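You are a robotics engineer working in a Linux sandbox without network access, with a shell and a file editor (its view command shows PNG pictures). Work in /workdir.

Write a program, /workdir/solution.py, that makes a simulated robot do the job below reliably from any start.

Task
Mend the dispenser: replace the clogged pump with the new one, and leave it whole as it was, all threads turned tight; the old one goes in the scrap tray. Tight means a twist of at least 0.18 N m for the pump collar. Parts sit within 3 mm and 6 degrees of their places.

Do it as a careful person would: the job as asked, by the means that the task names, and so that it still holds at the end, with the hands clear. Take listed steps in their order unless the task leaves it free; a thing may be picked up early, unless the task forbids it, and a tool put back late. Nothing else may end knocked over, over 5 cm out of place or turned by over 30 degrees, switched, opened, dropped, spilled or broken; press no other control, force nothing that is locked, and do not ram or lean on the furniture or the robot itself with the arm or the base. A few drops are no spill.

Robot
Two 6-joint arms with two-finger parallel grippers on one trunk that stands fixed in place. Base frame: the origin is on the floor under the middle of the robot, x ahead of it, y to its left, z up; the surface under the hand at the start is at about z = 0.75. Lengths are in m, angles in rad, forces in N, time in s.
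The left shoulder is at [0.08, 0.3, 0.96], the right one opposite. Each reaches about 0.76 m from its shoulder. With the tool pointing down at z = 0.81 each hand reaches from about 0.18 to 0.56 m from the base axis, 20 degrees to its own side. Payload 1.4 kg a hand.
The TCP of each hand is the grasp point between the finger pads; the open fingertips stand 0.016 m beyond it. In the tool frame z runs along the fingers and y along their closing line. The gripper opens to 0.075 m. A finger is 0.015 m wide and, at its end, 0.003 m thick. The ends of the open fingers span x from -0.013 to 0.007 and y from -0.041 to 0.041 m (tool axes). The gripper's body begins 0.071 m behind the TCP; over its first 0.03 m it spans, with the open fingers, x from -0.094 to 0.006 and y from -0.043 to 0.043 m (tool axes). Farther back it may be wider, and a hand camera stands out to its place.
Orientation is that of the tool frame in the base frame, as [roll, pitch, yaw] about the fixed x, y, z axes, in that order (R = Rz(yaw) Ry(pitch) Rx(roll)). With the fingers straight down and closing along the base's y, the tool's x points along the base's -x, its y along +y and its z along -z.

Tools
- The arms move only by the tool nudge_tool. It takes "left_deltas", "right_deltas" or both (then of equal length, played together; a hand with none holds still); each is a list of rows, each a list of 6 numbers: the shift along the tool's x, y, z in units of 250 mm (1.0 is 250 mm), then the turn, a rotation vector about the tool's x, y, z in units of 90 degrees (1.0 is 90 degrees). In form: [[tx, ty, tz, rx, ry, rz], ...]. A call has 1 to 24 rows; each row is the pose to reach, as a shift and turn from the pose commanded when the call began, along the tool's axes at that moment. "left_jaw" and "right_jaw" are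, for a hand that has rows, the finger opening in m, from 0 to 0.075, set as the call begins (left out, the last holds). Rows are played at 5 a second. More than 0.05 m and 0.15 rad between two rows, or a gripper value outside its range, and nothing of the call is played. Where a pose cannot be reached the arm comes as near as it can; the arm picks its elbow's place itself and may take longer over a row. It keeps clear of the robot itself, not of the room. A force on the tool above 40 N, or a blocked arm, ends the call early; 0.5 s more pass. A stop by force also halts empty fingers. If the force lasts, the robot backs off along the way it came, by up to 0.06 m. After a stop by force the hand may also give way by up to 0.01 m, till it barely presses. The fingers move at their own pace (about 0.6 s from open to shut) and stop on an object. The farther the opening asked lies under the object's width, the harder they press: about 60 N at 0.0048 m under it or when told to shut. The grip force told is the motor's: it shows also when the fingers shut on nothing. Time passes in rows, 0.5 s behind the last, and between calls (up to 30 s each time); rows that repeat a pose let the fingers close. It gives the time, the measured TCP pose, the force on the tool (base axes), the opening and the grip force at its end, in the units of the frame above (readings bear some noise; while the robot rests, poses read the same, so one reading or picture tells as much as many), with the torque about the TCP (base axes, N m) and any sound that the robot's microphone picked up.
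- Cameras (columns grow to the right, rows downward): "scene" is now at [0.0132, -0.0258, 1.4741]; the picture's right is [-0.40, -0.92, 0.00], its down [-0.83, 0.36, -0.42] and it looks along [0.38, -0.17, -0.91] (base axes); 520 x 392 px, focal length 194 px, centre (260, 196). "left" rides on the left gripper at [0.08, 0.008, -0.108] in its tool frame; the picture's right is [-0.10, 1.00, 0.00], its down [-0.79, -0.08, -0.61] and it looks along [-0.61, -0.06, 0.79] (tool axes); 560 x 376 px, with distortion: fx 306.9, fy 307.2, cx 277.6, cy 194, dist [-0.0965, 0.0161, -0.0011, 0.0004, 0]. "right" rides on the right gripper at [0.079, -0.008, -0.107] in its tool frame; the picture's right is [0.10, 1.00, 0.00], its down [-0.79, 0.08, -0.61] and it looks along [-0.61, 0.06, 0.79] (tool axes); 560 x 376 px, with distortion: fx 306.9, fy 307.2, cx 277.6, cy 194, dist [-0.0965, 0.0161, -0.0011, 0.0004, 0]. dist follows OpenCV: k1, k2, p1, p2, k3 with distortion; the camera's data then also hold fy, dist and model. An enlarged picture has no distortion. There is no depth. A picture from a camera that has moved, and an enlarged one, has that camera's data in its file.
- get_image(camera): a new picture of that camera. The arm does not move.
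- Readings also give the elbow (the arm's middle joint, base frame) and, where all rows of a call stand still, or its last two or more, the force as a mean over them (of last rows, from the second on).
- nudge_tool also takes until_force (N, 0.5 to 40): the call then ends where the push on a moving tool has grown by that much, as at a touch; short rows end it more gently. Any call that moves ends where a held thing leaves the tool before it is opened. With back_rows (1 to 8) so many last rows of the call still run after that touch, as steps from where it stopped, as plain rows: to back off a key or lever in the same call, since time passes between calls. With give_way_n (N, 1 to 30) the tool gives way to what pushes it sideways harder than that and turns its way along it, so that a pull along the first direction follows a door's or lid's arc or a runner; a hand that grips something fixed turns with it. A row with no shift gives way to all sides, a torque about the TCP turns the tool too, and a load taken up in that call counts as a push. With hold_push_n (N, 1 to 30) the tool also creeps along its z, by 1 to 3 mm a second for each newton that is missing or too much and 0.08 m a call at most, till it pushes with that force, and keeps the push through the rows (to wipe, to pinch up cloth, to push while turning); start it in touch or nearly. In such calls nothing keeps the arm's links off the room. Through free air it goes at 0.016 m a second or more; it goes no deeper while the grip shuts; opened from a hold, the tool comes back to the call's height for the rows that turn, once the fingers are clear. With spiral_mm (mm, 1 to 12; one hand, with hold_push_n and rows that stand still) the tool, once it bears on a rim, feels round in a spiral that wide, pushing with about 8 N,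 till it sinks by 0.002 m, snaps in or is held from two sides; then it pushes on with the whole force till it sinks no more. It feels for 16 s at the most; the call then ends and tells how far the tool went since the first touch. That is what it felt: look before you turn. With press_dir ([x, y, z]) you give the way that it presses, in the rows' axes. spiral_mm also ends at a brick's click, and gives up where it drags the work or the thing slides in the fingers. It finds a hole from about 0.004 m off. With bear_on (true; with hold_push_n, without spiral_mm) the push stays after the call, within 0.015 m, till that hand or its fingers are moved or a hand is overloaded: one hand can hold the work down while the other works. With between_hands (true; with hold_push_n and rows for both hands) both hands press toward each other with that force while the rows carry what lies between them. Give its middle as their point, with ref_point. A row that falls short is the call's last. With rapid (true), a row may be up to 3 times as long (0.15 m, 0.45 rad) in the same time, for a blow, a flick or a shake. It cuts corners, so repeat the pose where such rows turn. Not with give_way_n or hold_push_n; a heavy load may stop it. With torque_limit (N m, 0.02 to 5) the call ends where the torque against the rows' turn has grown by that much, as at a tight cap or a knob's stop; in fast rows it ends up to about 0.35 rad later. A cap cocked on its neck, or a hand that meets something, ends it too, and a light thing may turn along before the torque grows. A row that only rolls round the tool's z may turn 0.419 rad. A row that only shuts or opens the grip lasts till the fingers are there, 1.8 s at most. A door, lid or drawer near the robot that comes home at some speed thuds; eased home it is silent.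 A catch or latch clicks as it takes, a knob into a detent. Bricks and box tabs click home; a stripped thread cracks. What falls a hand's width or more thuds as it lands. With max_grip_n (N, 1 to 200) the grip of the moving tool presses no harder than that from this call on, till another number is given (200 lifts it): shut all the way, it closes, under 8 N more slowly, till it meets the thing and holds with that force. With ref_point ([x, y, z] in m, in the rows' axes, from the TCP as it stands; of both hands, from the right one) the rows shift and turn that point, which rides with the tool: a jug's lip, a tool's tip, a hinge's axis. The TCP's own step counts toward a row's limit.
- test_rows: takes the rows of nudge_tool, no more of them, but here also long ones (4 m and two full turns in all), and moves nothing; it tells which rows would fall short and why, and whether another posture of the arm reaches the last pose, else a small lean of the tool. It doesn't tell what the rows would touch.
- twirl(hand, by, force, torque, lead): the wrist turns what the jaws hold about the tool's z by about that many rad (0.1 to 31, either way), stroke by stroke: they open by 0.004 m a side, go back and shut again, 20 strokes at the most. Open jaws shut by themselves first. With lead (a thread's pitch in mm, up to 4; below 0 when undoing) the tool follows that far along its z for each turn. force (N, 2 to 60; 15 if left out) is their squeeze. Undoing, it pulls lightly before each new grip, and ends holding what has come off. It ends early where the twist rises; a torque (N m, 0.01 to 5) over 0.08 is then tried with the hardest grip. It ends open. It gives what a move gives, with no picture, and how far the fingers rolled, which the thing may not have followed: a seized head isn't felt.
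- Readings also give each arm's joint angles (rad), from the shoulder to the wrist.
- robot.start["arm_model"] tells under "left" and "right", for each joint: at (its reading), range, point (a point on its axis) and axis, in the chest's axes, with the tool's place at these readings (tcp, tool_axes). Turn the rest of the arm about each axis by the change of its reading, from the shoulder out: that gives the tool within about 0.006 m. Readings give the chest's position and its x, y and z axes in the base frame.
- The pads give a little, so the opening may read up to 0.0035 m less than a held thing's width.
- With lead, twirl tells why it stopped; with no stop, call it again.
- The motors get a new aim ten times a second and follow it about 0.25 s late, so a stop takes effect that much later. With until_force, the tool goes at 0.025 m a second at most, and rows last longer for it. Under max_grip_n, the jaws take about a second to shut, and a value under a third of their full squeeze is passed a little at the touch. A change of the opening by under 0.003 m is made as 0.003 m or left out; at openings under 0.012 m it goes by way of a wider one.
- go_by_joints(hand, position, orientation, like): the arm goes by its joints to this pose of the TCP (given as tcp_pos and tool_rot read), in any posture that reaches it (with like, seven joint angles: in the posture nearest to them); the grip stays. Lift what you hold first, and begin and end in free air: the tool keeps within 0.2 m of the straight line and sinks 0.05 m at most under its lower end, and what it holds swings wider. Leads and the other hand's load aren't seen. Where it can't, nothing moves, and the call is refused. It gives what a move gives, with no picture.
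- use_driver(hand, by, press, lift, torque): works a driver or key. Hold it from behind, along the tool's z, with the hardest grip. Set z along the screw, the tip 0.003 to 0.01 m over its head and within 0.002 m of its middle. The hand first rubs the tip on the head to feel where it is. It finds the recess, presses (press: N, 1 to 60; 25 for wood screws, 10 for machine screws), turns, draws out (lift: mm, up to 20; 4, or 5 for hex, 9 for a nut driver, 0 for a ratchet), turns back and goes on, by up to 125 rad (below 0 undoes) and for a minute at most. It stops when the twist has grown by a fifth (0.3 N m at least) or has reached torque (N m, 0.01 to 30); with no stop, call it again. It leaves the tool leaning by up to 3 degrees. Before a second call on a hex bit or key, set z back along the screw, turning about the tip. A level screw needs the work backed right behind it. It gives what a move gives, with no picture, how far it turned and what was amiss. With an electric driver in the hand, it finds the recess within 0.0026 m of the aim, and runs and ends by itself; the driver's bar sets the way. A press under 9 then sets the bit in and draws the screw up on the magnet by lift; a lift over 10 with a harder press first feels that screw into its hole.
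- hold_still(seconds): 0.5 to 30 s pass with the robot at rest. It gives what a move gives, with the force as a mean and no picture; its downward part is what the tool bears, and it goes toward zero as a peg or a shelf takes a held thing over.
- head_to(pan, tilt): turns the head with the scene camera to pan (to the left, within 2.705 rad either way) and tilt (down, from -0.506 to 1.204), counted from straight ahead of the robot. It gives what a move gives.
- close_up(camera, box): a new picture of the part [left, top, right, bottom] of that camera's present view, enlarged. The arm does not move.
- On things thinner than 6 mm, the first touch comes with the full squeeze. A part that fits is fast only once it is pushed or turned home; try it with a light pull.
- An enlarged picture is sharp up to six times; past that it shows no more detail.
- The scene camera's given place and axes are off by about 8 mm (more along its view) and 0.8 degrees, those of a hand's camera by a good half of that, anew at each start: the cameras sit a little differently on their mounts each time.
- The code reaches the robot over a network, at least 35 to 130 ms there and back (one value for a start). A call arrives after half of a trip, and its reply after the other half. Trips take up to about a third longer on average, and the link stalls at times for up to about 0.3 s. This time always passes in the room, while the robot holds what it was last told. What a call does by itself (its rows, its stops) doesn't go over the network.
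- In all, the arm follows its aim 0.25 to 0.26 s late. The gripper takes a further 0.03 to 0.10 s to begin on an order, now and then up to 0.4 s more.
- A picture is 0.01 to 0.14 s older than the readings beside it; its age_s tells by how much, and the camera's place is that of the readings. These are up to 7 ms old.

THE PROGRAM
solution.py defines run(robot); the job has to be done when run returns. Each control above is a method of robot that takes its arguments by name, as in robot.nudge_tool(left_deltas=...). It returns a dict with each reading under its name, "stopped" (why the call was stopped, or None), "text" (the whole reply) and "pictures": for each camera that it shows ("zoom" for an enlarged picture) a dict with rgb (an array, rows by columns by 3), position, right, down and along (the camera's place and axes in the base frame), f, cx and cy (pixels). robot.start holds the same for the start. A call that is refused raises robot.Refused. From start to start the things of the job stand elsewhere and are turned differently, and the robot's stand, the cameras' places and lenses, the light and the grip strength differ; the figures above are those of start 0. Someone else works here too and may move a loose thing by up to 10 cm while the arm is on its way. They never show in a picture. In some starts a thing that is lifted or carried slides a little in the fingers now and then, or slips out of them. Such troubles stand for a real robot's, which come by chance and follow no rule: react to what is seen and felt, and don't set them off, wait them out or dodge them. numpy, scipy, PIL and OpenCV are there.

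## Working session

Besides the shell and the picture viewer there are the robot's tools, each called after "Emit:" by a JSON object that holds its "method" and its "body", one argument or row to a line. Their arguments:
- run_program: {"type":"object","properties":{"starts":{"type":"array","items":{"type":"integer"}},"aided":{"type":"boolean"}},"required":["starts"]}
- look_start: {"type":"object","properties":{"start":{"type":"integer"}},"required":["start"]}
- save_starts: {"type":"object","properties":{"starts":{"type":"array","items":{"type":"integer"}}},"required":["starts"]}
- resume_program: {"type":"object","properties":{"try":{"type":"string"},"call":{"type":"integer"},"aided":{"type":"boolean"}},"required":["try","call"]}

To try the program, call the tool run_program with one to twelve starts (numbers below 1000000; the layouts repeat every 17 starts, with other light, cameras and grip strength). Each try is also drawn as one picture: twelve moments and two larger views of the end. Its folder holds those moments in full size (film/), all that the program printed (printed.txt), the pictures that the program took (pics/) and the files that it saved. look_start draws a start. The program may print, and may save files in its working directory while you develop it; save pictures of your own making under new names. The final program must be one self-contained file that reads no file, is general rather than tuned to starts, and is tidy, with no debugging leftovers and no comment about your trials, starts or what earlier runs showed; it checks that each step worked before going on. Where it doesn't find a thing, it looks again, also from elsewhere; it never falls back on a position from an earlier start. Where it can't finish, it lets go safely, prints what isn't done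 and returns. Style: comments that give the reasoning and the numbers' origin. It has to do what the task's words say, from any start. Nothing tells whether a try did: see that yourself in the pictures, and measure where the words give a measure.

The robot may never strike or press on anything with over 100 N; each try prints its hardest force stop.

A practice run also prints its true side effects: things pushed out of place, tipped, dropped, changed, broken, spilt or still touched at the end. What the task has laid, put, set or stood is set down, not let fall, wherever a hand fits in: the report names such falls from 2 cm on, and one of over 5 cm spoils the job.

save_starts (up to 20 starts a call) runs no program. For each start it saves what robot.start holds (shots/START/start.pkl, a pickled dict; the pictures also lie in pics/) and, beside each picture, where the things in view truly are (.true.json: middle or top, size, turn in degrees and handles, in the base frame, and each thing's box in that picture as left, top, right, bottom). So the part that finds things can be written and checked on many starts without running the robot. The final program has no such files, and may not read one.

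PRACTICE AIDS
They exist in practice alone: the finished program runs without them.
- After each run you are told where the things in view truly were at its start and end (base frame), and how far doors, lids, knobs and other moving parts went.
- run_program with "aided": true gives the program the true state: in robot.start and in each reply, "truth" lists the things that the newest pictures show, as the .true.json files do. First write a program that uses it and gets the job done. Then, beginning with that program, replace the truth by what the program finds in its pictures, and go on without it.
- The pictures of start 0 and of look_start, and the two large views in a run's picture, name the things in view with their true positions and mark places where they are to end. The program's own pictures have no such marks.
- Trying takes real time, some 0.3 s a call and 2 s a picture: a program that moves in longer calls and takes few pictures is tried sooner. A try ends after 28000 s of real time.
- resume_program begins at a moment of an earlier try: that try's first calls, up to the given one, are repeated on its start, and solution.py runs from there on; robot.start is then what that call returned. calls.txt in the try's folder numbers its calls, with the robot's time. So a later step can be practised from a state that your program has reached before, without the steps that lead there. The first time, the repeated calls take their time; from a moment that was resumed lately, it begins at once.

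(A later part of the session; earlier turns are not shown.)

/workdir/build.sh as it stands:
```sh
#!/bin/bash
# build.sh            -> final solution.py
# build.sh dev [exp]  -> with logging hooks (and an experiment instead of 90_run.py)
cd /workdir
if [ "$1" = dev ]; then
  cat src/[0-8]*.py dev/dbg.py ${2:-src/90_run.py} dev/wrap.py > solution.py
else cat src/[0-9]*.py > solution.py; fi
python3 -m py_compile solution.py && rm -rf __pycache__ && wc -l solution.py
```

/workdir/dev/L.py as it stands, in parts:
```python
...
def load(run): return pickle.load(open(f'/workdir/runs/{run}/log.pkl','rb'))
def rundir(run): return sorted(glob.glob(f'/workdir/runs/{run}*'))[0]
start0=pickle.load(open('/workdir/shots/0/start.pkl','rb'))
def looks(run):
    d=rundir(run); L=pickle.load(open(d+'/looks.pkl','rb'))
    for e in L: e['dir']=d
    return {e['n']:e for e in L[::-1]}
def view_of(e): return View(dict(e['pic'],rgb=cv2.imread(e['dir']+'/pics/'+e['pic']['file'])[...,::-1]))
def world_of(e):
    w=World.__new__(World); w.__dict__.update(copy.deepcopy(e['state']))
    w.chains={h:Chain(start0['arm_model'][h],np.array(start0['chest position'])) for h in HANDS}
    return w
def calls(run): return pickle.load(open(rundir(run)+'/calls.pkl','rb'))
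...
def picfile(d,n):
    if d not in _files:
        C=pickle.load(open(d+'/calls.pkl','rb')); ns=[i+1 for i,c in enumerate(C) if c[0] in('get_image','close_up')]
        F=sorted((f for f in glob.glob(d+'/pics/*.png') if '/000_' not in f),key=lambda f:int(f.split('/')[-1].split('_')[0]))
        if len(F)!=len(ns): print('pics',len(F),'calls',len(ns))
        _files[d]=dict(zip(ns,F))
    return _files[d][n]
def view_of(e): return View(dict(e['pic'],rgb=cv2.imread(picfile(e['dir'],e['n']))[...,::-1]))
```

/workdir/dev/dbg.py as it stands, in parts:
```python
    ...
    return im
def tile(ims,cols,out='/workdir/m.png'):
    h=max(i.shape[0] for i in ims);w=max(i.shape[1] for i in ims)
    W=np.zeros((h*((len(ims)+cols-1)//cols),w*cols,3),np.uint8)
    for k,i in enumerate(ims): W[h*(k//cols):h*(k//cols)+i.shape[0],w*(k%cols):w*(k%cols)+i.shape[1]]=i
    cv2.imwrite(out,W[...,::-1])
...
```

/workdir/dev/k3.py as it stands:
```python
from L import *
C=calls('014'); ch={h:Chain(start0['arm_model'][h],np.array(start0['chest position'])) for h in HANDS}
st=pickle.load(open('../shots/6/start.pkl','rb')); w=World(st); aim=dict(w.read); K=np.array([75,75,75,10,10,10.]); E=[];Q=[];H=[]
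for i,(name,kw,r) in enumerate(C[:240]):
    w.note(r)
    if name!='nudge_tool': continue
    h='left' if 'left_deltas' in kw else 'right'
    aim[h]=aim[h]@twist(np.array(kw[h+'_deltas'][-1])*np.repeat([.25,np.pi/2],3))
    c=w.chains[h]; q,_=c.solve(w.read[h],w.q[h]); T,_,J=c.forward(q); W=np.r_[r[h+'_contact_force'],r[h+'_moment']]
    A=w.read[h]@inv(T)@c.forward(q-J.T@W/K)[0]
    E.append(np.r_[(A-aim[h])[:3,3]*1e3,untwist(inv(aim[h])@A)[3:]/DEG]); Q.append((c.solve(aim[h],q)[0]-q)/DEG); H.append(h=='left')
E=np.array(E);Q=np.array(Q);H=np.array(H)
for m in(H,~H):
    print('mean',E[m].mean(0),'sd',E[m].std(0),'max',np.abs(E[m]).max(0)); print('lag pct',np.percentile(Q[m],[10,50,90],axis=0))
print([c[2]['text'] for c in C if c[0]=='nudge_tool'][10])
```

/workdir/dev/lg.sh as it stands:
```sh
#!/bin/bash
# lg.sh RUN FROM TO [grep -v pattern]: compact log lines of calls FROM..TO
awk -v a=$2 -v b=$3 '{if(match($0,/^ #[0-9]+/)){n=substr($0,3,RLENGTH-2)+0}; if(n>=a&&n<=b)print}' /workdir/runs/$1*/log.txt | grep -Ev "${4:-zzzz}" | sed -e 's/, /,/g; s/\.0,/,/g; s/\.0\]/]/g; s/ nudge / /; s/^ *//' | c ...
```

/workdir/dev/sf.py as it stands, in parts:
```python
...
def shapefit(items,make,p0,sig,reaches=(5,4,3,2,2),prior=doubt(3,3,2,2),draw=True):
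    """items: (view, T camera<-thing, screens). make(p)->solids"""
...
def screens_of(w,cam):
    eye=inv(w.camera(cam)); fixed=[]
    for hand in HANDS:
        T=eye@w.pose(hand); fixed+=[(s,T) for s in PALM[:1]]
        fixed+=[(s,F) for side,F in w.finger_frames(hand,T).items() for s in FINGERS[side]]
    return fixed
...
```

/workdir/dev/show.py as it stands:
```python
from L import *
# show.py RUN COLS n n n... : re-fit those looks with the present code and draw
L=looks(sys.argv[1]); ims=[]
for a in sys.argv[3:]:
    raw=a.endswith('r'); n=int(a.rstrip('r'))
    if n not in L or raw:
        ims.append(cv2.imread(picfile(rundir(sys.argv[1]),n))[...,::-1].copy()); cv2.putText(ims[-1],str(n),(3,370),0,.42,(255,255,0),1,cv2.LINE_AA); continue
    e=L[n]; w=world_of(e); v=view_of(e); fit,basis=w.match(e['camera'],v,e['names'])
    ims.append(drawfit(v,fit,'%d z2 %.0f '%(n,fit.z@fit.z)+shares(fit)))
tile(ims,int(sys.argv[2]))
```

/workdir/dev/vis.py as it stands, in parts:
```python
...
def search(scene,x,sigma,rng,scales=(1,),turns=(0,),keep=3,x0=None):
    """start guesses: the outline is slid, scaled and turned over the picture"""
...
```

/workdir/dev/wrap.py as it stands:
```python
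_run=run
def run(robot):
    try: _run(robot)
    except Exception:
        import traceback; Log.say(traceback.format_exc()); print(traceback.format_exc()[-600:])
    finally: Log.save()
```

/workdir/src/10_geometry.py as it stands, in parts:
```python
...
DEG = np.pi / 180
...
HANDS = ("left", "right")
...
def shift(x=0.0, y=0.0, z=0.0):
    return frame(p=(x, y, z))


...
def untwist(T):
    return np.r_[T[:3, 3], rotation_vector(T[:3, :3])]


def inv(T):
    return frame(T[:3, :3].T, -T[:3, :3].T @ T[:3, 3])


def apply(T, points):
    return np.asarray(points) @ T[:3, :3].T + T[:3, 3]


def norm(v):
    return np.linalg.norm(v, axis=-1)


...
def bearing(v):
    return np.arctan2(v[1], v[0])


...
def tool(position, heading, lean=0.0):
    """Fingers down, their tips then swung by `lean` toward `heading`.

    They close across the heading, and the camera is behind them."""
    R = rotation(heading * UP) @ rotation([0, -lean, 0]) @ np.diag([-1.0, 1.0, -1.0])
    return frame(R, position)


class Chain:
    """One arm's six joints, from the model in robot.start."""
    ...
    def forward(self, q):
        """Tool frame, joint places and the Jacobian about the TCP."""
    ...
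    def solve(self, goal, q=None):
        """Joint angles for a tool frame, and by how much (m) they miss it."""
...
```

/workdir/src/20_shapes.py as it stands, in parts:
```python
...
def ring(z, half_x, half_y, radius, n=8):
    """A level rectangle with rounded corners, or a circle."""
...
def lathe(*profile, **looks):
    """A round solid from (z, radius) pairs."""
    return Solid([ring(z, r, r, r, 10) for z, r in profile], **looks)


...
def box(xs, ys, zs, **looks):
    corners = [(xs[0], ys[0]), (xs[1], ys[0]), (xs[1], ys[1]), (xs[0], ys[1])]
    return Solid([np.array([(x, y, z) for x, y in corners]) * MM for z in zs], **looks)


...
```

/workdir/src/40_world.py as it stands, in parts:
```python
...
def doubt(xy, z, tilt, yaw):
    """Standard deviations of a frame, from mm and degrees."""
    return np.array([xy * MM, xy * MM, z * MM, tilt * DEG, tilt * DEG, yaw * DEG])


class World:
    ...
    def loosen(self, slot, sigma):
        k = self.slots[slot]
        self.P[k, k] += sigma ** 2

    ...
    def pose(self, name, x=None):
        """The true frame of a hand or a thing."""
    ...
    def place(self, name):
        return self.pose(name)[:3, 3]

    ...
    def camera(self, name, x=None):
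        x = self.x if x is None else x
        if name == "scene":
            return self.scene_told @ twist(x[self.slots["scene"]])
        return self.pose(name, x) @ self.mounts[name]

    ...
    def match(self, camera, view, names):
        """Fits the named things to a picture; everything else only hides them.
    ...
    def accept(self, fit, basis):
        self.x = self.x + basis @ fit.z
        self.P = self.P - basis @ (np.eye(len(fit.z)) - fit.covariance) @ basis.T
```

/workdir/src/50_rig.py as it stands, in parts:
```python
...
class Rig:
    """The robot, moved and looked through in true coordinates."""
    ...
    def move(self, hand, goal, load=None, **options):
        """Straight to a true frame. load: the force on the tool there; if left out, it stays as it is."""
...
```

```bash
cd /workdir/dev && cat >> k3.py <<'EOF'
idx=[i+1 for i,c in enumerate(C[:240]) if c[0]=='nudge_tool']
np.set_printoptions(precision=1)
last={True:np.zeros(6),False:np.zeros(6)}
for n,e,q,h in zip(idx,E,Q,H):
    if np.abs(e-last[h])[:3].max()>6 or n in(1,2,3,4,5,6):
        r=C[n-1][2]; hh='left' if h else 'right'
        print(n,hh[0],len(C[n-1][1][hh+'_deltas']),'E',e,'lag',q,r[hh+'_contact_force'],r[hh+'_moment'])
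    last[h]=e
EOF
python3 k3.py | tail -n +28 | head -50
```

```text
right joints allow a turn about the tool's z of: [2.269, -1.745]
chest position: [-0.0, -0.0001, 0.96]
chest axes: [[1.0, 0.0, 0.0], [0.0, 1.0, 0.0], [0.0, 0.0, 1.0]]
head pan, tilt: [-0.087, 1.086]
1 l 3 E [-0.1 -0.2 -0.2  0.1  0.2 -0. ] lag [-0.  -0.6 -0.2  0.2  0.1 -0.1] [-0.1, -0.1, -2.0] [0.01, -0.05, 0.01]
2 l 4 E [-11.3   2.3  -6.3  -0.7   3.1  -0.1] lag [-0.1 -0.3 -0.1  0.3  0.1 -0.4] [1.7, -1.0, 1.3] [0.03, 0.06, 0.02]
3 r 3 E [15.  -2.3  3.7  0.6 -3.7 -0.1] lag [ 0.  -0.5 -0.1 -0.  -0.2 -0. ] [-2.5, 0.3, -2.8] [0.02, -0.06, -0.02]
4 r 4 E [-17.9   0.4  -8.5  -0.1   5.1  -0.2] lag [-0.  -0.6  0.3  0.1 -0.2 -0. ] [2.5, -0.2, 2.3] [0.0, 0.06, -0.03]
5 r 13 E [ 7.4 -3.4 -0.4  2.3  0.7 -1.7] lag [ 0.1  0.4 -0.5  0.3 -0.4 -0.2] [-1.9, -0.7, 1.8] [-0.03, 0.11, -0.05]
8 r 3 E [-0.5 -0.1 -1.4  0.6  0.5 -0.1] lag [-0.   0.4 -0.5  0.  -0.2  0.1] [-0.5, -1.5, 0.9] [0.04, 0.02, 0.07]
10 r 1 E [-13.2  -3.4 -16.2  -1.    2.4   3.9] lag [-0.   0.2 -0.2  0.2  0.1  0.1] [1.0, -0.4, 2.9] [-0.01, 0.0, 0.06]
11 r 1 E [ 5.8 -1.7  1.5  1.  -0.2 -1. ] lag [ 0.  -0.1  0.1  0.   0.4  0.2] [-0.8, 0.6, -0.2] [0.04, 0.01, 0.01]
14 r 1 E [-4.4 -0.   6.  -1.3 -0.8 -0.5] lag [ 0.2  0.5 -0.5  0.1  0.2  0.3] [1.7, 1.2, -1.7] [0.01, 0.02, 0.05]
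15 r 1 E [-1.7 -2.1 -3.   0.1  0.7  0.2] lag [ 0.2  0.5 -0.4 -0.2  0.3  0.3] [-0.3, -1.0, 1.2] [0.02, 0.04, 0.02]
17 r 6 E [ 4.5  1.6  5.7  0.8 -0.8 -1.7] lag [ 0.  -1.5 -1.1 -4.1 -1.1  0.2] [-1.1, -1.5, -4.0] [-0.13, 0.04, -0.01]
19 r 7 E [ 1.5  7.9 19.9 -0.9 -3.8  2.1] lag [ 0.2 -1.3 -1.3 -5.   0.9 -0.1] [-0.2, -1.2, -6.3] [-0.01, 0.02, 0.02]
20 r 2 E [ -0.8  -4.7 -12.4   0.1   2.3  -0.8] lag [ 0.3 -1.2 -1.2 -4.8  0.8  0.3] [-1.1, -0.9, -1.3] [-0.16, 0.05, 0.01]
21 r 1 E [ 8.9 -0.1 19.8  1.1 -3.8  1.2] lag [ 0.2 -1.3 -0.6 -4.9  0.6  0.3] [-0.3, 1.7, -6.8] [-0.01, 0.04, -0.06]
22 r 1 E [ 0.1 -0.8 -2.7  0.4  0.3 -0.1] lag [-0.1 -1.5 -0.7 -4.9  0.1  0.1] [0.0, 0.2, -3.4] [-0.1, 0.08, 0.01]
27 l 8 E [ 15.6 -16.9   7.9   2.7  -5.3  -1. ] lag [ 0.   0.2 -0.3  0.3  0.  -0.1] [-2.0, 2.4, -1.9] [-0.01, 0.0, -0.01]
30 l 3 E [ 25.8 -17.9   9.5   2.3  -7.8  -0.9] lag [ 0.   0.5 -0.5  0.3 -0.1 -0.2] [-3.9, 2.4, -1.1] [0.02, -0.02, 0.06]
32 l 1 E [  9.8 -15.5   6.9   2.5  -4.1  -0.7] lag [-0.1  0.6 -0.2  0.1 -0.3 -0.3] [-1.3, 2.5, -0.8] [0.0, -0.03, 0.0]
33 l 3 E [ 3.  -3.1  0.7 -0.2 -0.9 -0.1] lag [-0.3  0.2  0.4 -0.4 -0.5 -0.4] [-0.4, 0.4, 1.3] [0.0, 0.03, 0.02]
36 l 1 E [ 19.8 -17.5   5.    2.1  -5.6  -0.8] lag [-0.2 -0.2  0.1 -0.1 -0.3 -0.1] [-3.0, 2.4, -0.4] [0.02, -0.07, -0.02]
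37 l 1 E [-16.6  13.6  -3.5  -1.9   4.8   0.7] lag [-0.1 -0.3  0.1  0.  -0.1  0.1] [2.5, -2.2, 0.0] [0.05, 0.05, -0.01]
38 l 1 E [ 4.1 -5.9 -1.5  0.9 -0.9 -0.4] lag [-0.1 -0.3  0.1 -0.2 -0.1 -0. ] [-0.8, 0.6, 0.5] [0.11, -0.06, -0.03]
40 l 2 E [-18.1  14.4  -3.3  -2.3   5.3   0.6] lag [-0.3 -0.5  0.2 -0.7 -0.2 -0.1] [2.5, -2.3, -0.3] [0.05, 0.08, -0.05]
42 l 2 E [-0.5  2.  -2.6 -0.5  0.6  0.2] lag [ 0.  -0.6 -0.  -0.4  0.  -0. ] [-0.1, -0.3, -0.4] [0.02, 0.03, 0.03]
44 l 2 E [ 10.4 -12.1   3.7   1.9  -3.7  -0.5] lag [-0.   0.2 -0.6  0.4 -0.   0. ] [-1.3, 1.9, -0.9] [0.0, 0.03, -0.02]
45 l 4 E [ 28.7 -22.3  13.1   3.3  -9.1  -1.2] lag [ 0.1 -0.  -0.2  0.3  0.   0.1] [-4.2, 3.4, -3.7] [-0.03, -0.03, -0.01]
49 l 5 E [ 8.3 -2.4  2.4 -1.1 -1.7  0.4] lag [-0.5 -0.5  0.3 -0.2 -0.5 -0.5] [-1.4, -0.3, -1.6] [0.03, -0.04, 0.06]
50 l 5 E [-5.5  3.3 -1.7 -0.6  1.6 -0.1] lag [-0.4 -0.1  0.3 -0.1 -0.3 -0.5] [0.5, -1.0, 1.4] [0.07, 0.02, 0.0]
54 l 1 E [ 4.8 -2.9  2.1  0.1 -1.2 -0.3] lag [ 0.   0.3  0.3 -0.4 -0.  -0.1] [-0.3, 0.2, 0.8] [0.05, 0.07, -0.02]
56 l 2 E [-1.   6.1 -1.2 -1.2  0.9  0. ] lag [ 0.2 -0.3 -0.2  0.3 -0.1  0.1] [-0.1, -1.1, -1.2] [-0.03, -0.03, -0.01]
59 l 5 E [ 25.3 -19.2   9.2  -2.   -7.5   0.7] lag [ 0.3 -0.   0.   0.  -0.3  0. ] [-3.4, 3.0, -1.6] [0.02, -0.05, 0.04]
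62 l 2 E [ 7.5 -0.7 -1.7 -1.1 -1.4 -0. ] lag [ 0.2  0.5 -0.4  0.1 -0.4 -0. ] [-1.1, 0.5, 1.8] [0.02, 0.04, 0.01]
63 l 1 E [ 6.3 -6.9  1.8 -0.3 -2.2  0.2] lag [ 0.1  0.1 -0.  -0.1 -0.4  0. ] [-0.7, 1.4, 0.0] [0.01, -0.02, 0.01]
64 l 1 E [-3.   2.1 -1.1  0.3  0.7 -0.2] lag [ 0.1 -0.  -0.3  0.2 -0.3  0. ] [0.7, -0.1, -0.3] [0.02, 0.02, 0.0]
65 l 1 E [-10.6   4.   -1.9   1.4   2.2  -0.2] lag [ 0.  -0.2 -0.3  0.3 -0.2  0. ] [1.6, -0.3, -0.9] [0.01, -0.05, 0.02]
67 l 3 E [-2.5  1.   2.4  0.5  0.5  0.2] lag [ 0.1  0.1  0.5 -0.5 -0.1  0.2] [0.6, -0.1, 0.0] [0.03, 0.01, 0.03]
69 l 1 E [ 5.4 -5.6  3.4 -0.3 -1.8  0.1] lag [ 0.   0.2  0.3 -0.2 -0.1 -0.1] [-0.4, 0.7, 0.2] [0.04, 0.04, 0.01]
72 l 3 E [-5.   4.3 -3.7  0.3  1.8  0.2] lag [-0.1 -0.5 -0.3 -0.3 -0.2 -0. ] [0.2, -0.2, -0.6] [-0.04, -0.05, 0.04]
74 l 2 E [ 1.2 -3.5 -1.4  0.3 -0.4 -0.1] lag [-0.  -0.8 -0.1 -1.2 -0.  -0.1] [-0.8, 1.0, -1.1] [0.01, -0.04, -0.01]
79 l 9 E [-22.   -2.4  -2.   -0.2   5.4  -0.6] lag [-0.1 -0.2  0.3 -0.2 -0.5 -0.4] [3.2, 0.6, 0.8] [0.0, 0.04, -0.06]
80 l 5 E [ 3.7  1.6  0.9 -0.3 -0.9 -0.1] lag [ 0.1  0.3  0.1 -0.4 -0.2  0.1] [-0.4, -0.2, 1.7] [0.0, 0.07, -0.02]
82 l 5 E [21.2  2.   9.3  0.1 -5.  -0.2] lag [ 0.1  2.7  0.6 -3.3 -0.   0.5] [-0.2, 0.4, 8.1] [-0.13, 0.88, -0.07]
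84 l 1 E [ 2.9 -2.   9.4  0.5 -0.8  0. ] lag [-0.   2.8  0.6 -3.3 -0.2  0.3] [0.5, 1.3, 2.9] [-0.12, 0.34, -0.04]
88 l 5 E [15.2  1.6 11.1 -0.2 -3.5  0.1] lag [ 0.  -0.   1.8 -2.1 -0.2 -0. ] [-2.5, 0.0, -1.0] [-0.02, -0.07, 0.02]
89 l 9 E [ 15.1 -13.8  12.5   1.4  -5.9  -0.2] lag [-0.1  1.   1.  -1.9 -0.3 -0.1] [-2.9, 2.6, -1.3] [-0.01, -0.02, 0.02]
91 l 2 E [ 2.9 -8.9 12.7  1.  -2.7  0.1] lag [-0.5  1.   0.9 -2.1 -0.3 -0.4] [-1.0, 1.3, -0.8] [0.07, 0.03, 0.01]
```

```bash
cd /workdir/dev && ./lg.sh 014 79 91 'look|=' | cut -c1-250; cat >> k3.py <<'EOF'
print('----')
for n,q,h in zip(idx,Q,H):
    if h and 79<=n<=135: print(n,q,end='; ')
print()
for n,q,h in zip(idx,Q,H):
    if h and n>135 and n%7==0: print(n,q,end='; ')
EOF
python3 k3.py | sed -n '/----/,$p'
```

```text
#79 t70 l 9x[246.2,81.1,-5,-10.2,0.3,-58.3]  p [274.3,315.6,924.1] F [3.2,0.6,0.8] Mz -0.06 w 21.3 g 22 
#80 t72 l 5x[23.2,-2.2,140,0.4,-0.2,0.3]  p [272.8,315.3,783.7] F [-0.4,-0.2,1.7] Mz -0.02 w 21.3 g 22 
#82 t74 l 5x[2.7,-0.2,19.1,-0.2,0.1,-0.3]  p [273.7,315.3,773.9] F [-0.2,0.4,8.1] Mz -0.07 w 21.3 g 22 left hand out of reach,approached as far as the arm can: row 4 (row 4: the arm would meet the robot's body; short by 0.006 m and 0.0 rad)
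#84 t75 l 1x[0,0,0,0,0,0] {'left_jaw': 0.04} p [273.6,315.1,774] F [0.5,1.3,2.9] Mz -0.04 w 40.3 g 0 
#86 t76 l 3x[-10.3,0.9,-60.3,-0.1,-0.1,0.4]  p [271.1,315,830.4] F [-0.3,1.4,-2.6] Mz -0.03 w 40.3 g 0 
#88 t78 l 5x[-21.8,1,-132.3,0.1,0,-0]  p [274.1,315,966.3] F [-2.5,0,-1] Mz 0.02 w 40.3 g 0 
COLLAR
#89 t80 l 9x[-39.1,-239.9,12.6,1.1,10.5,29.1] {'left_jaw': 0.05} p [326.9,76.6,959.8] F [-2.9,2.6,-1.3] Mz 0.02 w 50.2 g 0 
#91 t82 l 2x[-22.3,-1.7,31.6,0,1,-0.1]  p [344.7,65.1,927.3] F [-1,1.3,-0.8] Mz 0.01 w 50.2 g 0 
----
79 [-0.1 -0.2  0.3 -0.2 -0.5 -0.4]; 80 [ 0.1  0.3  0.1 -0.4 -0.2  0.1]; 82 [ 0.1  2.7  0.6 -3.3 -0.   0.5]; 84 [-0.   2.8  0.6 -3.3 -0.2  0.3]; 86 [ 0.   1.6  0.3 -2.1 -0.1 -0.2]; 88 [ 0.  -0.   1.8 -2.1 -0.2 -0. ]; 89 [-0.1  1.   1.  -1.9 -0.3 -0.1]; 91 [-0.5  1.   0.9 -2.1 -0.3 -0.4]; 92 [-0.3  0.7  1.3 -2.2 -0.2 -0.3]; 93 [-0.4  0.5  1.7 -2.2 -0.2 -0.3]; 94 [-0.2  0.3  1.5 -2.  -0.2 -0.2]; 96 [-0.5  1.2  1.  -2.  -0.2 -0.4]; 98 [-0.2  1.5  0.9 -1.8 -0.2 -0.4]; 100 [-0.3  1.1  1.  -1.9 -0.  -0.1]; 101 [-0.3  1.   1.1 -1.9  0.   0.5]; 103 [-0.4  1.   1.2 -2.   0.   0.9]; 105 [-0.4  0.9  1.2 -2.  -0.   0.9]; 107 [-0.3  0.9  1.3 -2.1  0.   0.7]; 109 [-0.3  0.9  1.3 -2.1  0.   0.7]; 111 [-0.3  0.8  1.4 -2.2  0.2  0.4]; 113 [-0.3  0.7  1.5 -2.3  0.1  0.7]; 115 [-0.4  0.7  1.5 -2.3 -0.   0.9]; 117 [-0.2  0.7  1.2 -1.9  0.   0.2]; 118 [-0.3 -0.8 -0.3 -0.6 -0.7 -0.1]; 120 [-0.1 -0.3 -0.  -0.1 -0.1 -0.6]; 121 [-0.1 -0.3 -0.  -0.6 -0.  -0.4]; 122 [ 0.2  1.   1.  -1.7  0.2 -0.2]; 123 [ 0.3  1.2  1.4 -2.   0.4  0.2]; 124 [-0.   1.1  1.2 -2.2  0.2  0.2]; 125 [-0.1  0.9  1.1 -2.2  0.1  0. ]; 126 [ 0.   0.8  0.9 -1.9  0.   0.1]; 127 [-0.3  0.5  1.  -1.9 -0.2  0.1]; 128 [-0.  -0.8 -0.5 -0.4 -0.8 -0.3]; 130 [-0.2 -0.6  0.3 -0.4 -0.5 -0.3]; 131 [-0.3 -0.7  0.3 -0.2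 -0.5 -0.4]; 132 [ 0.1  1.2  0.7 -1.4  0.1 -0.1]; 133 [ 0.   1.3  0.8 -1.8  0.1  0. ]; 134 [ 0.1  1.3  0.5 -1.5  0.1  0.1]; 135 [-0.2  0.8  1.4 -2.3 -0.2  0.4]; 
140 [-0.1  0.8  1.2 -1.8 -0.  -0.3]; 147 [-0.1 -0.7  1.  -1.  -0.3  0.5]; 161 [-0.1 -0.7 -0.3 -0.4 -1.  -0. ]; 168 [ 0.1  1.2  1.4 -2.8 -0.6  0.2]; 175 [ 0.   1.1  1.2 -2.   0.4 -0. ]; 182 [-0.1 -0.2  0.1 -0.5 -1.  -0.1]; 189 [-0.3 -0.2  0.3 -0.9 -0.9 -0. ]; 196 [ 0.  -0.8 -0.4 -0.3 -0.9  0.1]; 203 [-0.1  0.4  0.8 -1.6  0.1 -0.1]; 210 [ 0.2  0.1  1.2 -2.2  0.4 -0. ]; 217 [-0.  -0.3  0.9 -1.5 -0.5  0.2]; 231 [ 0.4  2.3  0.7 -2.6  0.1  0.5]; 
```

```bash
cd /workdir && cat > dev/e11.py <<'EOF'
def run(robot):
    g=Rig(robot); w=g.world; out=[]
    for h,sg in(('left',1),('right',-1)):
        p=w.place(h); g.move(h,tool([p[0],p[1],.97],0,12*DEG)); g.move(h,tool([.26,.42*sg,1.0],30*DEG*sg,25*DEG))
    def test(h,*Ts):
        rows=[(untwist(inv(g.aim[h])@T)/np.repeat([.25,np.pi/2],3)).tolist() for T in Ts]
        r=robot.test_rows(**{h+'_deltas':rows}); out.append((h,Ts[-1],r['text'])); return r
    rng=np.random.default_rng(0)
    for k in range(130):
        p=np.array([rng.uniform(.22,.36),rng.uniform(-.15,.15),rng.uniform(.82,.85)]); H=rng.uniform(0,70)*DEG; L=rng.choice([78,78,68,58])*DEG
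        T=tool(p,H,L); test('right',shift(.12,0,.08)@T,shift(.12,0,0)@T,T)
    for k in range(90):
        p=np.array([rng.uniform(.18,.30),rng.uniform(.05,.42),rng.choice([.77,.77,.82])]); H=bearing(p-[.06,.3,0])+rng.uniform(-70,70)*DEG; L=rng.choice([0,12])*DEG
        T=tool(p,H,L); test('left',shift(.1,0,.1)@T,shift(.1,0,0)@T,T)
    for z in np.arange(.93,.84,-.01): test('right',tool([.12,-.08,.98],70*DEG,0),tool([.12,-.08,z],70*DEG,0))
    pickle.dump(out,open('probe.pkl','wb'))
EOF
./build.sh dev dev/e11.py
```

```text
824 solution.py
```

Emit:
{"method": "run_program", "body": {
  "starts": [9],
  "aided": true
}}

```text
start 9: the program ran to its end; ended at 33 s after 234 calls; force stops 0; side effects: none; picture: runs/016_start9/film.png
truly, at the start (base frame, m): hand wash dispenser middle [0.505, 0.114, 0.81], turned -49.0 degrees; new pump middle [0.553, 0.345, 0.826], turned -94.0 degrees; pump head middle [0.502, 0.112, 0.904], turned -49.0 degrees; pump collar middle [0.505, 0.114, 0.867], turned -49.0 degrees; dust cover middle [0.505, 0.114, 0.884], turned -49.0 degrees; clogged pump middle [0.505, 0.114, 0.839], turned -49.0 degrees; disp scrap top [0.493, -0.332, 0.754], turned -81.0 degrees; scrap tray middle [0.493, -0.332, 0.759], turned -81.0 degrees; green spares tray middle [0.553, 0.345, 0.793], turned -94.0 degrees; leaflet middle [0.762, 0.21, 0.883], turned -89.0 degrees; crumpled wet wipe middle [0.744, -0.226, 0.762], its own corners [[0.678, -0.187, 0.778], [0.71, -0.263, 0.753], [0.78, -0.28, 0.77], [0.769, -0.183, 0.753]], 54% lying open; fresh wet wipe middle [0.79, -0.341, 0.76], its own corners [[0.714, -0.322, 0.76], [0.715, -0.36, 0.76], [0.865, -0.36, 0.76], [0.864, -0.322, 0.76]], 65% lying open; pack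 of wet wipes middle [0.79, -0.342, 0.759]; plastic basket middle [0.823, -0.293, 0.788], turned -90.0 degrees
truly, at the end (base frame, m): hand wash dispenser middle [0.505, 0.114, 0.81], turned -49.0 degrees; new pump middle [0.553, 0.345, 0.826], turned -94.0 degrees; pump head middle [0.502, 0.112, 0.904], turned -49.0 degrees; pump collar middle [0.505, 0.114, 0.867], turned -49.0 degrees; dust cover middle [0.505, 0.114, 0.884], turned -49.0 degrees; clogged pump middle [0.505, 0.114, 0.839], turned -49.0 degrees; disp scrap top [0.493, -0.332, 0.754], turned -81.0 degrees; scrap tray middle [0.493, -0.332, 0.759], turned -81.0 degrees; green spares tray middle [0.553, 0.345, 0.793], turned -94.0 degrees
```

```bash
cd /workdir/dev && cat > k4.py <<'EOF'
from L import *
import re,collections
O=pickle.load(open(rundir('016')+'/probe.pkl','rb')); ch={h:Chain(start0['arm_model'][h],np.array(start0['chest position'])) for h in HANDS}
print(collections.Counter(re.sub(r'[-\d.]+','#',t)[:170] for _,_,t in O).most_common(8))
for h,T,t in O[220:]: print(round(T[2,3],3),t[:120].replace('\n',' '))
def box_gap(P,top,front): 
    d=np.c_[P[:,0]-front,P[:,2]-top]; return (norm(np.maximum(d,0))+np.minimum(d.max(1),0)).min()
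cam=box((67,93),(-13,13),(-121,-95)).points
body=np.concatenate([ring(z,30,30,30)+[-.044,0,0] for z in np.arange(-75,-171,-10)])
for h,T,t in O[:220]:
    pass
rows=[]
for h,T,t in O[:220]:
    q,m=ch[h].solve(T); _,pts,_=ch[h].forward(q)
    rows.append((h=='left','body' in t,'short' in t,apply(T,[.08,0,-.108])[0],apply(T,[.08,0,-.108])[2],*pts[4][[0,2]],*pts[3][[0,2]],*apply(T,[-.044,0,-.13])[[0,2]],m))
R=np.array(rows); pickle.dump(R,open('R.pkl','wb'))
import matplotlib; matplotlib.use('Agg'); import matplotlib.pyplot as P
f,ax=P.subplots(1,4,figsize=(16,4))
for a,k,n in zip(ax,(3,5,7,9),('cam','j5','j4','body')):
    for lf,mk in((0,'o'),(1,'x')):
        m=R[:,0]==lf; a.scatter(R[m,k],R[m,k+1],c=['r' if b else 'y' if s else 'g' for b,s in R[m,1:3]],marker=mk,s=14)
    a.set_title(n); a.grid()
P.tight_layout(); P.savefig('/workdir/m.png',dpi=90)
EOF
python3 k4.py
```

```text
[('every row is in reach', 124), ("right hand would fall short: row # (row #: the arm would meet the robot's body; short by # m and # rad; no clear posture reaches the last pose from here; it does with the", 33), ("left hand would fall short: row # (row #: the arm would meet the robot's body; short by # m and # rad; no clear posture reaches the last pose from here; it does with the ", 27), ('right hand would fall short: row # (row #: joint # at its end (# is at the shoulder); short by # m and # rad; no clear posture reaches the last pose from here; it does wi', 22), ("right hand would fall short: row # (row #: the arm would meet the robot's body; short by # m and # rad; no clear posture reaches the last pose from here)", 16), ("left hand would fall short: row # (row #: the arm would meet the robot's body; short by # m and # rad; no clear posture reaches the last pose from here)", 7), ('right hand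 would fall short: row #, # (row #: joint # at its end (# is at the shoulder); short by # m and # rad; no clear posture reaches the last pose from here)', 1)]
0.93 every row is in reach
0.92 every row is in reach
0.91 every row is in reach
0.9 every row is in reach
0.89 every row is in reach
0.88 every row is in reach
0.87 right hand would fall short: row 2 (row 2: the arm would meet the robot's body; short by 0.005 m and 0.0 rad; no clear p
0.86 right hand would fall short: row 2 (row 2: the arm would meet the robot's body; short by 0.015 m and 0.0 rad; no clear p
0.85 right hand would fall short: row 2 (row 2: the arm would meet the robot's body; short by 0.025 m and 0.0 rad; no clear p
0.84 right hand would fall short: row 2 (row 2: the arm would meet the robot's body; short by 0.035 m and 0.0 rad; no clear pTraceback (most recent call last):
  File "/workdir/dev/k4.py", line 17, in <module>
    import matplotlib; matplotlib.use('Agg'); import matplotlib.pyplot as P
    ^^^^^^^^^^^^^^^^^
ModuleNotFoundError: No module named 'matplotlib'
```

```bash
cd /workdir/dev && sed -i '/^import matplotlib/,$d' k4.py && sed -i '/^print(collections/d;/^for h,T,t in O\[220/d' k4.py && cat >> k4.py <<'EOF'
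D=[]
for (h,T,t),r in zip(O[:220],R):
    if r[2] and not r[1]: continue
    m=re.search(r'short by ([\d.]+) m',t)
    g=[box_gap(apply(T,P),.855,.165) for P in(cam,body)]
    q,_=ch[h].solve(T); pts=ch[h].forward(q)[1]
    D.append((h=='left',r[1],g[0]*1e3,g[1]*1e3,box_gap(pts[3:5],.855,.165)*1e3,norm(apply(T,cam)[:,:2]-ch[h].base[:2]).min()*1e3,r[4]*1e3,float(m.group(1))*1e3 if m else 0))
D=np.array(D); np.set_printoptions(precision=0)
G=D[:,2:4].min(1)
print('left body cam body wrist base camz short')
print('refused though clear'); print(D[(D[:,1]==1)&(G>0)])
print('fine though tight'); print(D[(D[:,1]==0)&(G<8)])
print([ (round(r[-1],3)) for r in R if r[2] and not r[1]])
EOF
python3 k4.py
```

```text
left body cam body wrist base camz short
refused though clear
[[  1.   1.  21.   9. 106. 124. 878.  26.]
 [  1.   1.  10.  27. 125. 106. 878.  22.]
 [  1.   1.  60.  50. 161. 112. 928.  11.]
 [  1.   1.  39.  51. 162. 121. 909.   9.]
 [  1.   1.  10.  28. 121. 157. 878.   7.]
 [  1.   1.  10.  30. 128.  93. 878.  17.]
 [  1.   1.  10.  23. 110. 169. 878.  28.]
 [  1.   1.  39.  54. 168.  52. 909.   5.]
 [  1.   1.  10.  47. 142. 101. 878.   3.]
 [  1.   1.  60.  50. 165.  32. 928.  47.]
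 [  1.   1.  10.  42. 132.  78. 878.   5.]
 [  1.   1.  10.  32. 124.  76. 878.  14.]
 [  1.   1.  60.  42. 148.  73. 928.  28.]
 [  1.   1.  10.  15. 117.  88. 878.  34.]
 [  1.   1.  40.  19. 122. 146. 859.  14.]
 [  1.   1.  39.  59. 170.  45. 909.   6.]]
fine though tight
[[  0.   0.   6.  11.  78. 242. 765.   0.]
 [  0.   0.  -2.  32.  86. 258. 788.   0.]
 [  0.   0.  -2.  22.  73. 300. 777.   0.]
 [  0.   0.   8.  57. 119. 338. 805.   0.]
 [  0.   0.   6.  43. 107. 319. 789.   0.]
 [  0.   0.   1.  87. 148. 394. 834.   0.]
 [  0.   0.   1.  69. 139. 156. 818.   0.]
 [  1.   0.   1. 106. 176. 217. 859.   0.]
 [  1.   0.   4. 105. 183. 118. 859.   0.]
 [  1.   0.   5. 110. 177. 240. 859.   0.]
 [  1.   0.   3. 104. 183. 135. 859.   0.]]
[np.float64(0.074), np.float64(0.038), np.float64(0.063), np.float64(0.113), np.float64(0.081), np.float64(0.105), np.float64(0.037), np.float64(0.041), np.float64(0.019), np.float64(0.017), np.float64(0.088), np.float64(0.144), np.float64(0.077), np.float64(0.118), np.float64(0.026), np.float64(0.109), np.float64(0.088), np.float64(0.053), np.float64(0.048), np.float64(0.218), np.float64(0.06), np.float64(0.044), np.float64(0.223)]
```

```bash
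cd /workdir/dev && ./lg.sh 014 58 66 | cut -c1-200; ./lg.sh 014 232 239 | cut -c1-200; python3 show.py 014 3 60 61 64 236 238 99 && echo ok
```

```text
#58 t54 l 4x[-15.4,0.8,-94.6,0,-0,-0]  p [271.7,191.4,963] F [0.8,0,-0.9] Mz -0.03 w 69.9 g 0 
HEAD
HL -55.16306493329403
#59 t55 l 5x[-104.4,-66.2,21.5,4.8,-0.7,27.3] {'left_jaw': 0.04} p [336,85,961.9] F [-3.4,3,-1.6] Mz 0.04 w 49.0 g 0 
#60 look left x1.8 z2 1 bottle 0.72/202 old pump 0.75/4 collar 0.62/63 head 0.80/74
#61 look left x2.5 z2 0 bottle 0.13/143 old pump 0.50/4 collar 0.45/85 head 0.37/102
#62 t57 l 2x[-14.8,-0.5,26.9,0.5,0.2,-0.1]  p [345.5,70.2,938.2] F [-1.1,0.5,1.8] Mz 0.01 w 39.9 g 0 
#63 t58 l 1x[-3.5,-0.8,0.8,0.2,0.1,0.2]  p [347.3,65.5,937.4] F [-0.7,1.4,0] Mz 0.01 w 39.9 g 0 
#64 t58 l 1x[1.1,0.4,-0.8,-0.1,-0.2,-0.2]  p [346.6,66.3,936.1] F [0.7,-0.1,-0.3] Mz 0.0 w 39.9 g 0 
#65 t59 l 1x[-0.2,0.5,-1.9,-0.2,-0,0]  p [346.3,66.3,936.8] F [1.6,-0.3,-0.9] Mz 0.02 w 39.9 g 0 
#66 look left x2.1 z2 2 bottle 0.89/141 old pump 1.00/3 collar 0.37/83 head 0.81/101
#232 look left x2.1 z2 0 collar 0.88/86
#233 t259 l 6x[2.3,-1.4,20.5,0.2,0.9,-0.2]  p [278,387.2,768.7] F [-1.9,1.5,12.2] Mz 0.01 w 36.9 g 28 
#234 look left x2.1 z2 0 collar 0.91/86
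= collar est [276,386,756.9] yaw 171 tilt 0.1 TRUE(#234) [0.265,0.39,0.769] z [0.758,0.78] yaw -103.0 tilt 2
#235 t260 l 1x[0,0,0,0,0,0] {'left_jaw': 0.05} p [276.6,391,769.5] F [-1,3.6,13.6] Mz 0.03 w 49.8 g 0 
#236 look left x2.2 z2 9 collar 0.59/136
= collar est [273.4,388.2,750] yaw 171 tilt 0.0 TRUE(#236) [0.263,0.392,0.76] z [0.75,0.771] yaw -103.0 tilt 0
#237 t261 l 3x[2.3,7,-72.6,-1.3,-0.5,0.4]  p [273.7,390.7,827.1] F [-0.3,-0.3,-1.4] Mz -0.05 w 49.8 g 0 
#238 look left x3.0 z2 0 collar 0.43/138
#239 t263 l 5x[9.5,4.9,-138,0.1,0,0]  p [275.3,391.6,964.8] F [-1.5,-2.1,-2.1] Mz 0.02 w 49.8 g 0 Traceback (most recent call last):
  File "/workdir/dev/show.py", line 7, in <module>
    ims.append(cv2.imread(picfile(rundir(sys.argv[1]),n))[...,::-1].copy()); cv2.putText(ims[-1],str(n),(3,370),0,.42,(255,255,0),1,cv2.LINE_AA); continue
                          ~~~~~~~^^^^^^^^^^^^^^^^^^^^^^^
  File "/workdir/dev/L.py", line 24, in picfile
    return _files[d][n]
           ~~~~~~~~~^^^
KeyError: 64
```

View /workdir/m.png

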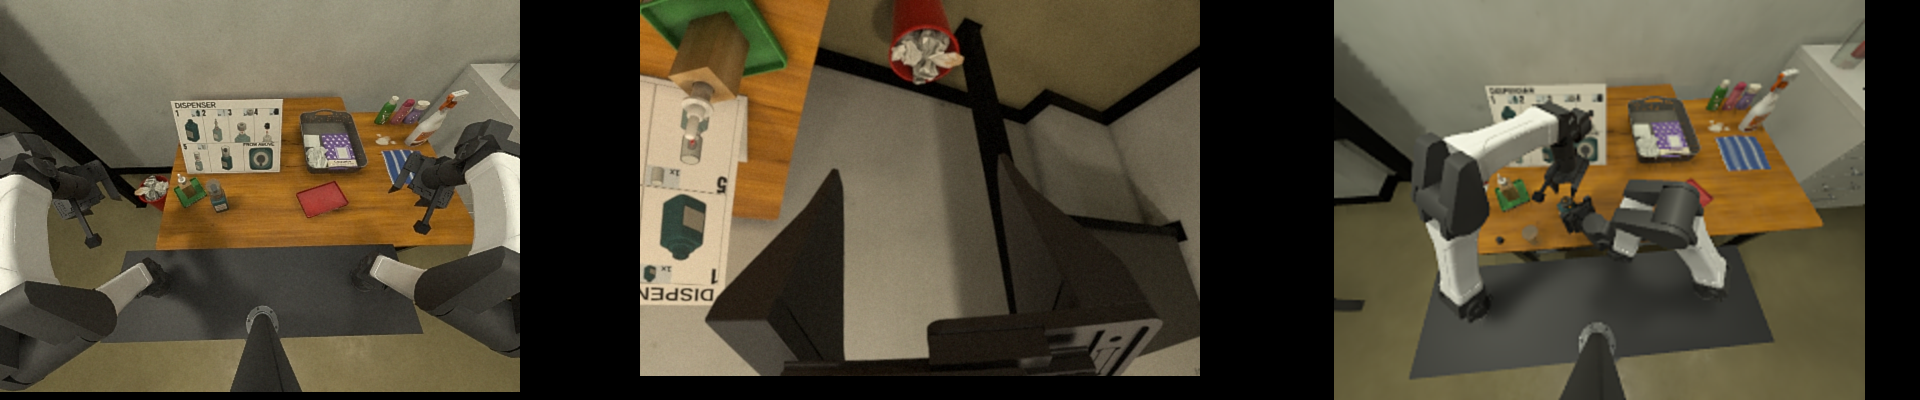

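```bash
cd /workdir/dev && python3 show.py 014 3 60 61 66 236 238 99 && python3 - <<'EOF'
from L import *
C=calls('014')
for n in(59,60,61,62): r=C[n-1][2]; print(n,r.get('t'),r.get('left_tcp_pos'),r.get('left_tool_rot'),r.get('left_width'))
L=looks('014')
for n in(60,61): print({k:v for k,v in L[n]['pic'].items()})
# how far does the arm move between the end of a move and the next picture?
D=[]
for a,b in zip(C,C[1:]):
    if a[0]=='nudge_tool' and b[0] in('close_up','get_image') and 'left_tcp_pos' in b[2]:
        h='left' if 'left_deltas' in a[1] else 'right'; D.append(norm(np.array(a[2][h+'_tcp_pos'])-b[2][h+'_tcp_pos'])*1e3)
print(np.sort(D))
EOF
```

```text
59 55.2 [0.3366, 0.0924, 0.9567] [3.133, 0.167, 2.194] 0.049
60 None None None None
61 None None None None
62 56.9 [0.3462, 0.0779, 0.9337] [3.14, 0.164, 2.196] 0.0399
{'position': array([0.29, 0.17, 1.05]), 'right': array([0.86, 0.5 , 0.03]), 'down': array([ 0.33, -0.6 ,  0.73]), 'along': array([ 0.39, -0.62, -0.68]), 'f': 566.1, 'cx': 289.6, 'cy': 380.2, 'age_s': 0.036, 'file': '060_zoom.png'}
{'position': array([0.29, 0.17, 1.05]), 'right': array([0.86, 0.5 , 0.03]), 'down': array([ 0.33, -0.6 ,  0.73]), 'along': array([ 0.38, -0.62, -0.68]), 'f': 768.5, 'cx': 284.3, 'cy': 382.8, 'age_s': 0.019, 'file': '061_zoom.png'}
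[]
```

View /workdir/m.png

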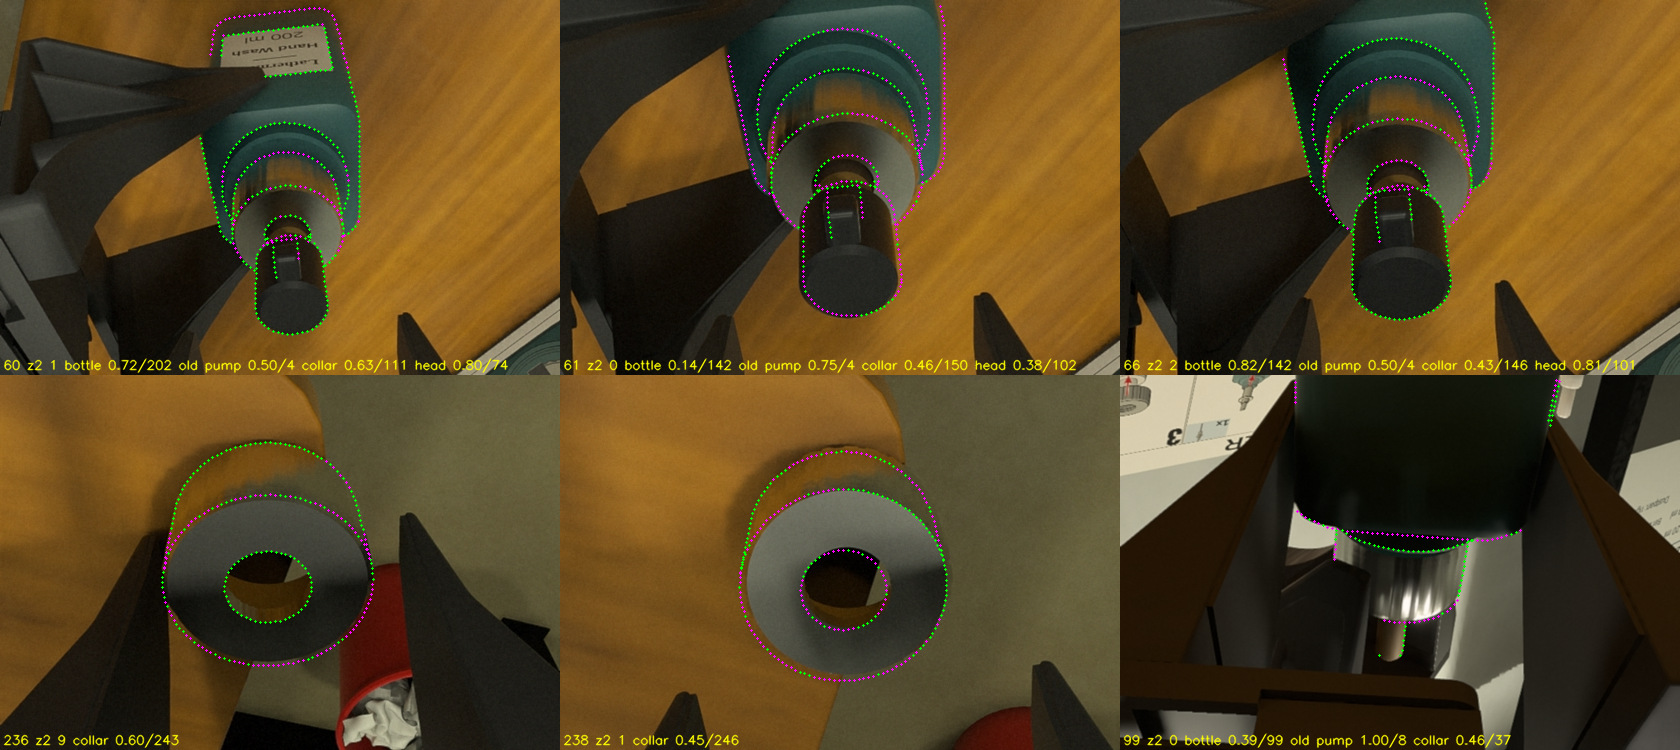

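```bash
cd /workdir/dev && python3 - <<'EOF'
from L import *
np.set_printoptions(precision=4)
L=looks('014'); C=calls('014')
for n in(60,61): print(L[n]['pic']['position'],L[n]['pic']['along'],L[n]['pic']['right'],C[n-1][1],C[n-1][2].keys())
print(C[59][2]['text'])
print(open(picfile(rundir('014'),60).replace('png','json')).read())
EOF
```

```text
[0.2854 0.1742 1.0498] [ 0.3873 -0.6244 -0.6784] [0.8627 0.5048 0.0278] {'camera': 'left', 'box': [130, 0, 416, 191]} dict_keys(['stopped', 'text', '1.84 times; it has an f, cx and cy of its own', 'truth'])
[0.2856 0.1727 1.0506] [ 0.3833 -0.6247 -0.6803] [0.8642 0.5026 0.0253] {'camera': 'left', 'box': [168, 46, 384, 191]} dict_keys(['stopped', 'text', '2.50 times; it has an f, cx and cy of its own', 'truth'])
1.84 times; it has an f, cx and cy of its own
{"position": [0.2854, 0.1742, 1.0498], "right": [0.8627, 0.5048, 0.0278], "down": [0.3252, -0.596, 0.7342], "along": [0.3873, -0.6244, -0.6784], "f": 566.1, "cx": 289.6, "cy": 380.2, "age_s": 0.036}
```

```bash
cd /workdir/dev && cat > s2.py <<'EOF'
from sf import *
def item2(n,name,names):
    e=looks('014')[n]; w=world_of(e); v=view_of(e); w.loosen(e['camera']+' rest',doubt(2,3,.5,.5)); fit,b=w.match(e['camera'],v,names); w.accept(fit,b)
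    return v,inv(w.camera(e['camera']))@w.pose(name),screens_of(w,e['camera'])
def col(p): return [lathe((0,p['r']),(p['z1'],p['r']),(21,p['rt']),creases=[2]),lathe((20.9,p['rh']),(21.1,p['rh']))]
its=[item2(n,'collar',['collar']) for n in(227,232,236,238)]
p,X,im1=shapefit(its,col,dict(r=19.2,z1=20,rt=18.3,rh=8.3),dict(r=.2,z1=.7,rt=.7,rh=.5))
def head(p): return [lathe((0,p['r0']),(p['z0'],p['r']),(p['z1'],p['r']),(22,p['rt']),creases=[3]),box((-p['w'],p['w']),(-p['l'],-9),(p['a'],p['b']))]
print([n for n,e in looks('014').items() if 'head' in e['names']])
its=[item2(n,'head',['head']) for n in(85,87)]+[item2(n,'head',['bottle','collar','head']) for n in(6,7,9,66)]
p,X,im2=shapefit(its,head,dict(r0=10,z0=1,r=11,z1=20.5,rt=10,w=3.5,l=19,a=13,b=20),dict(r0=1,z0=1,r=.2,z1=1,rt=1,w=1,l=.5,a=2,b=2))
tile([im1[2],im1[3],im2[0],im2[1],im2[3],im2[5]],3)
EOF
python3 s2.py
```

```text
r=18.96(0.06) z1=19.46(0.23) rt=18.18(0.05) rh=7.99(0.03)
[87, 85, 83, 81, 77, 71, 68, 66, 61, 60, 48, 47, 39, 34, 31, 29, 28, 26, 23, 18, 16, 12, 9, 7, 6]
r0=10.00(1.00) z0=-0.90(0.17) r=11.23(0.06) z1=20.36(0.12) rt=9.82(0.08) w=3.50(0.06) l=19.46(0.21) a=14.01(0.35) b=19.21(0.39)
```

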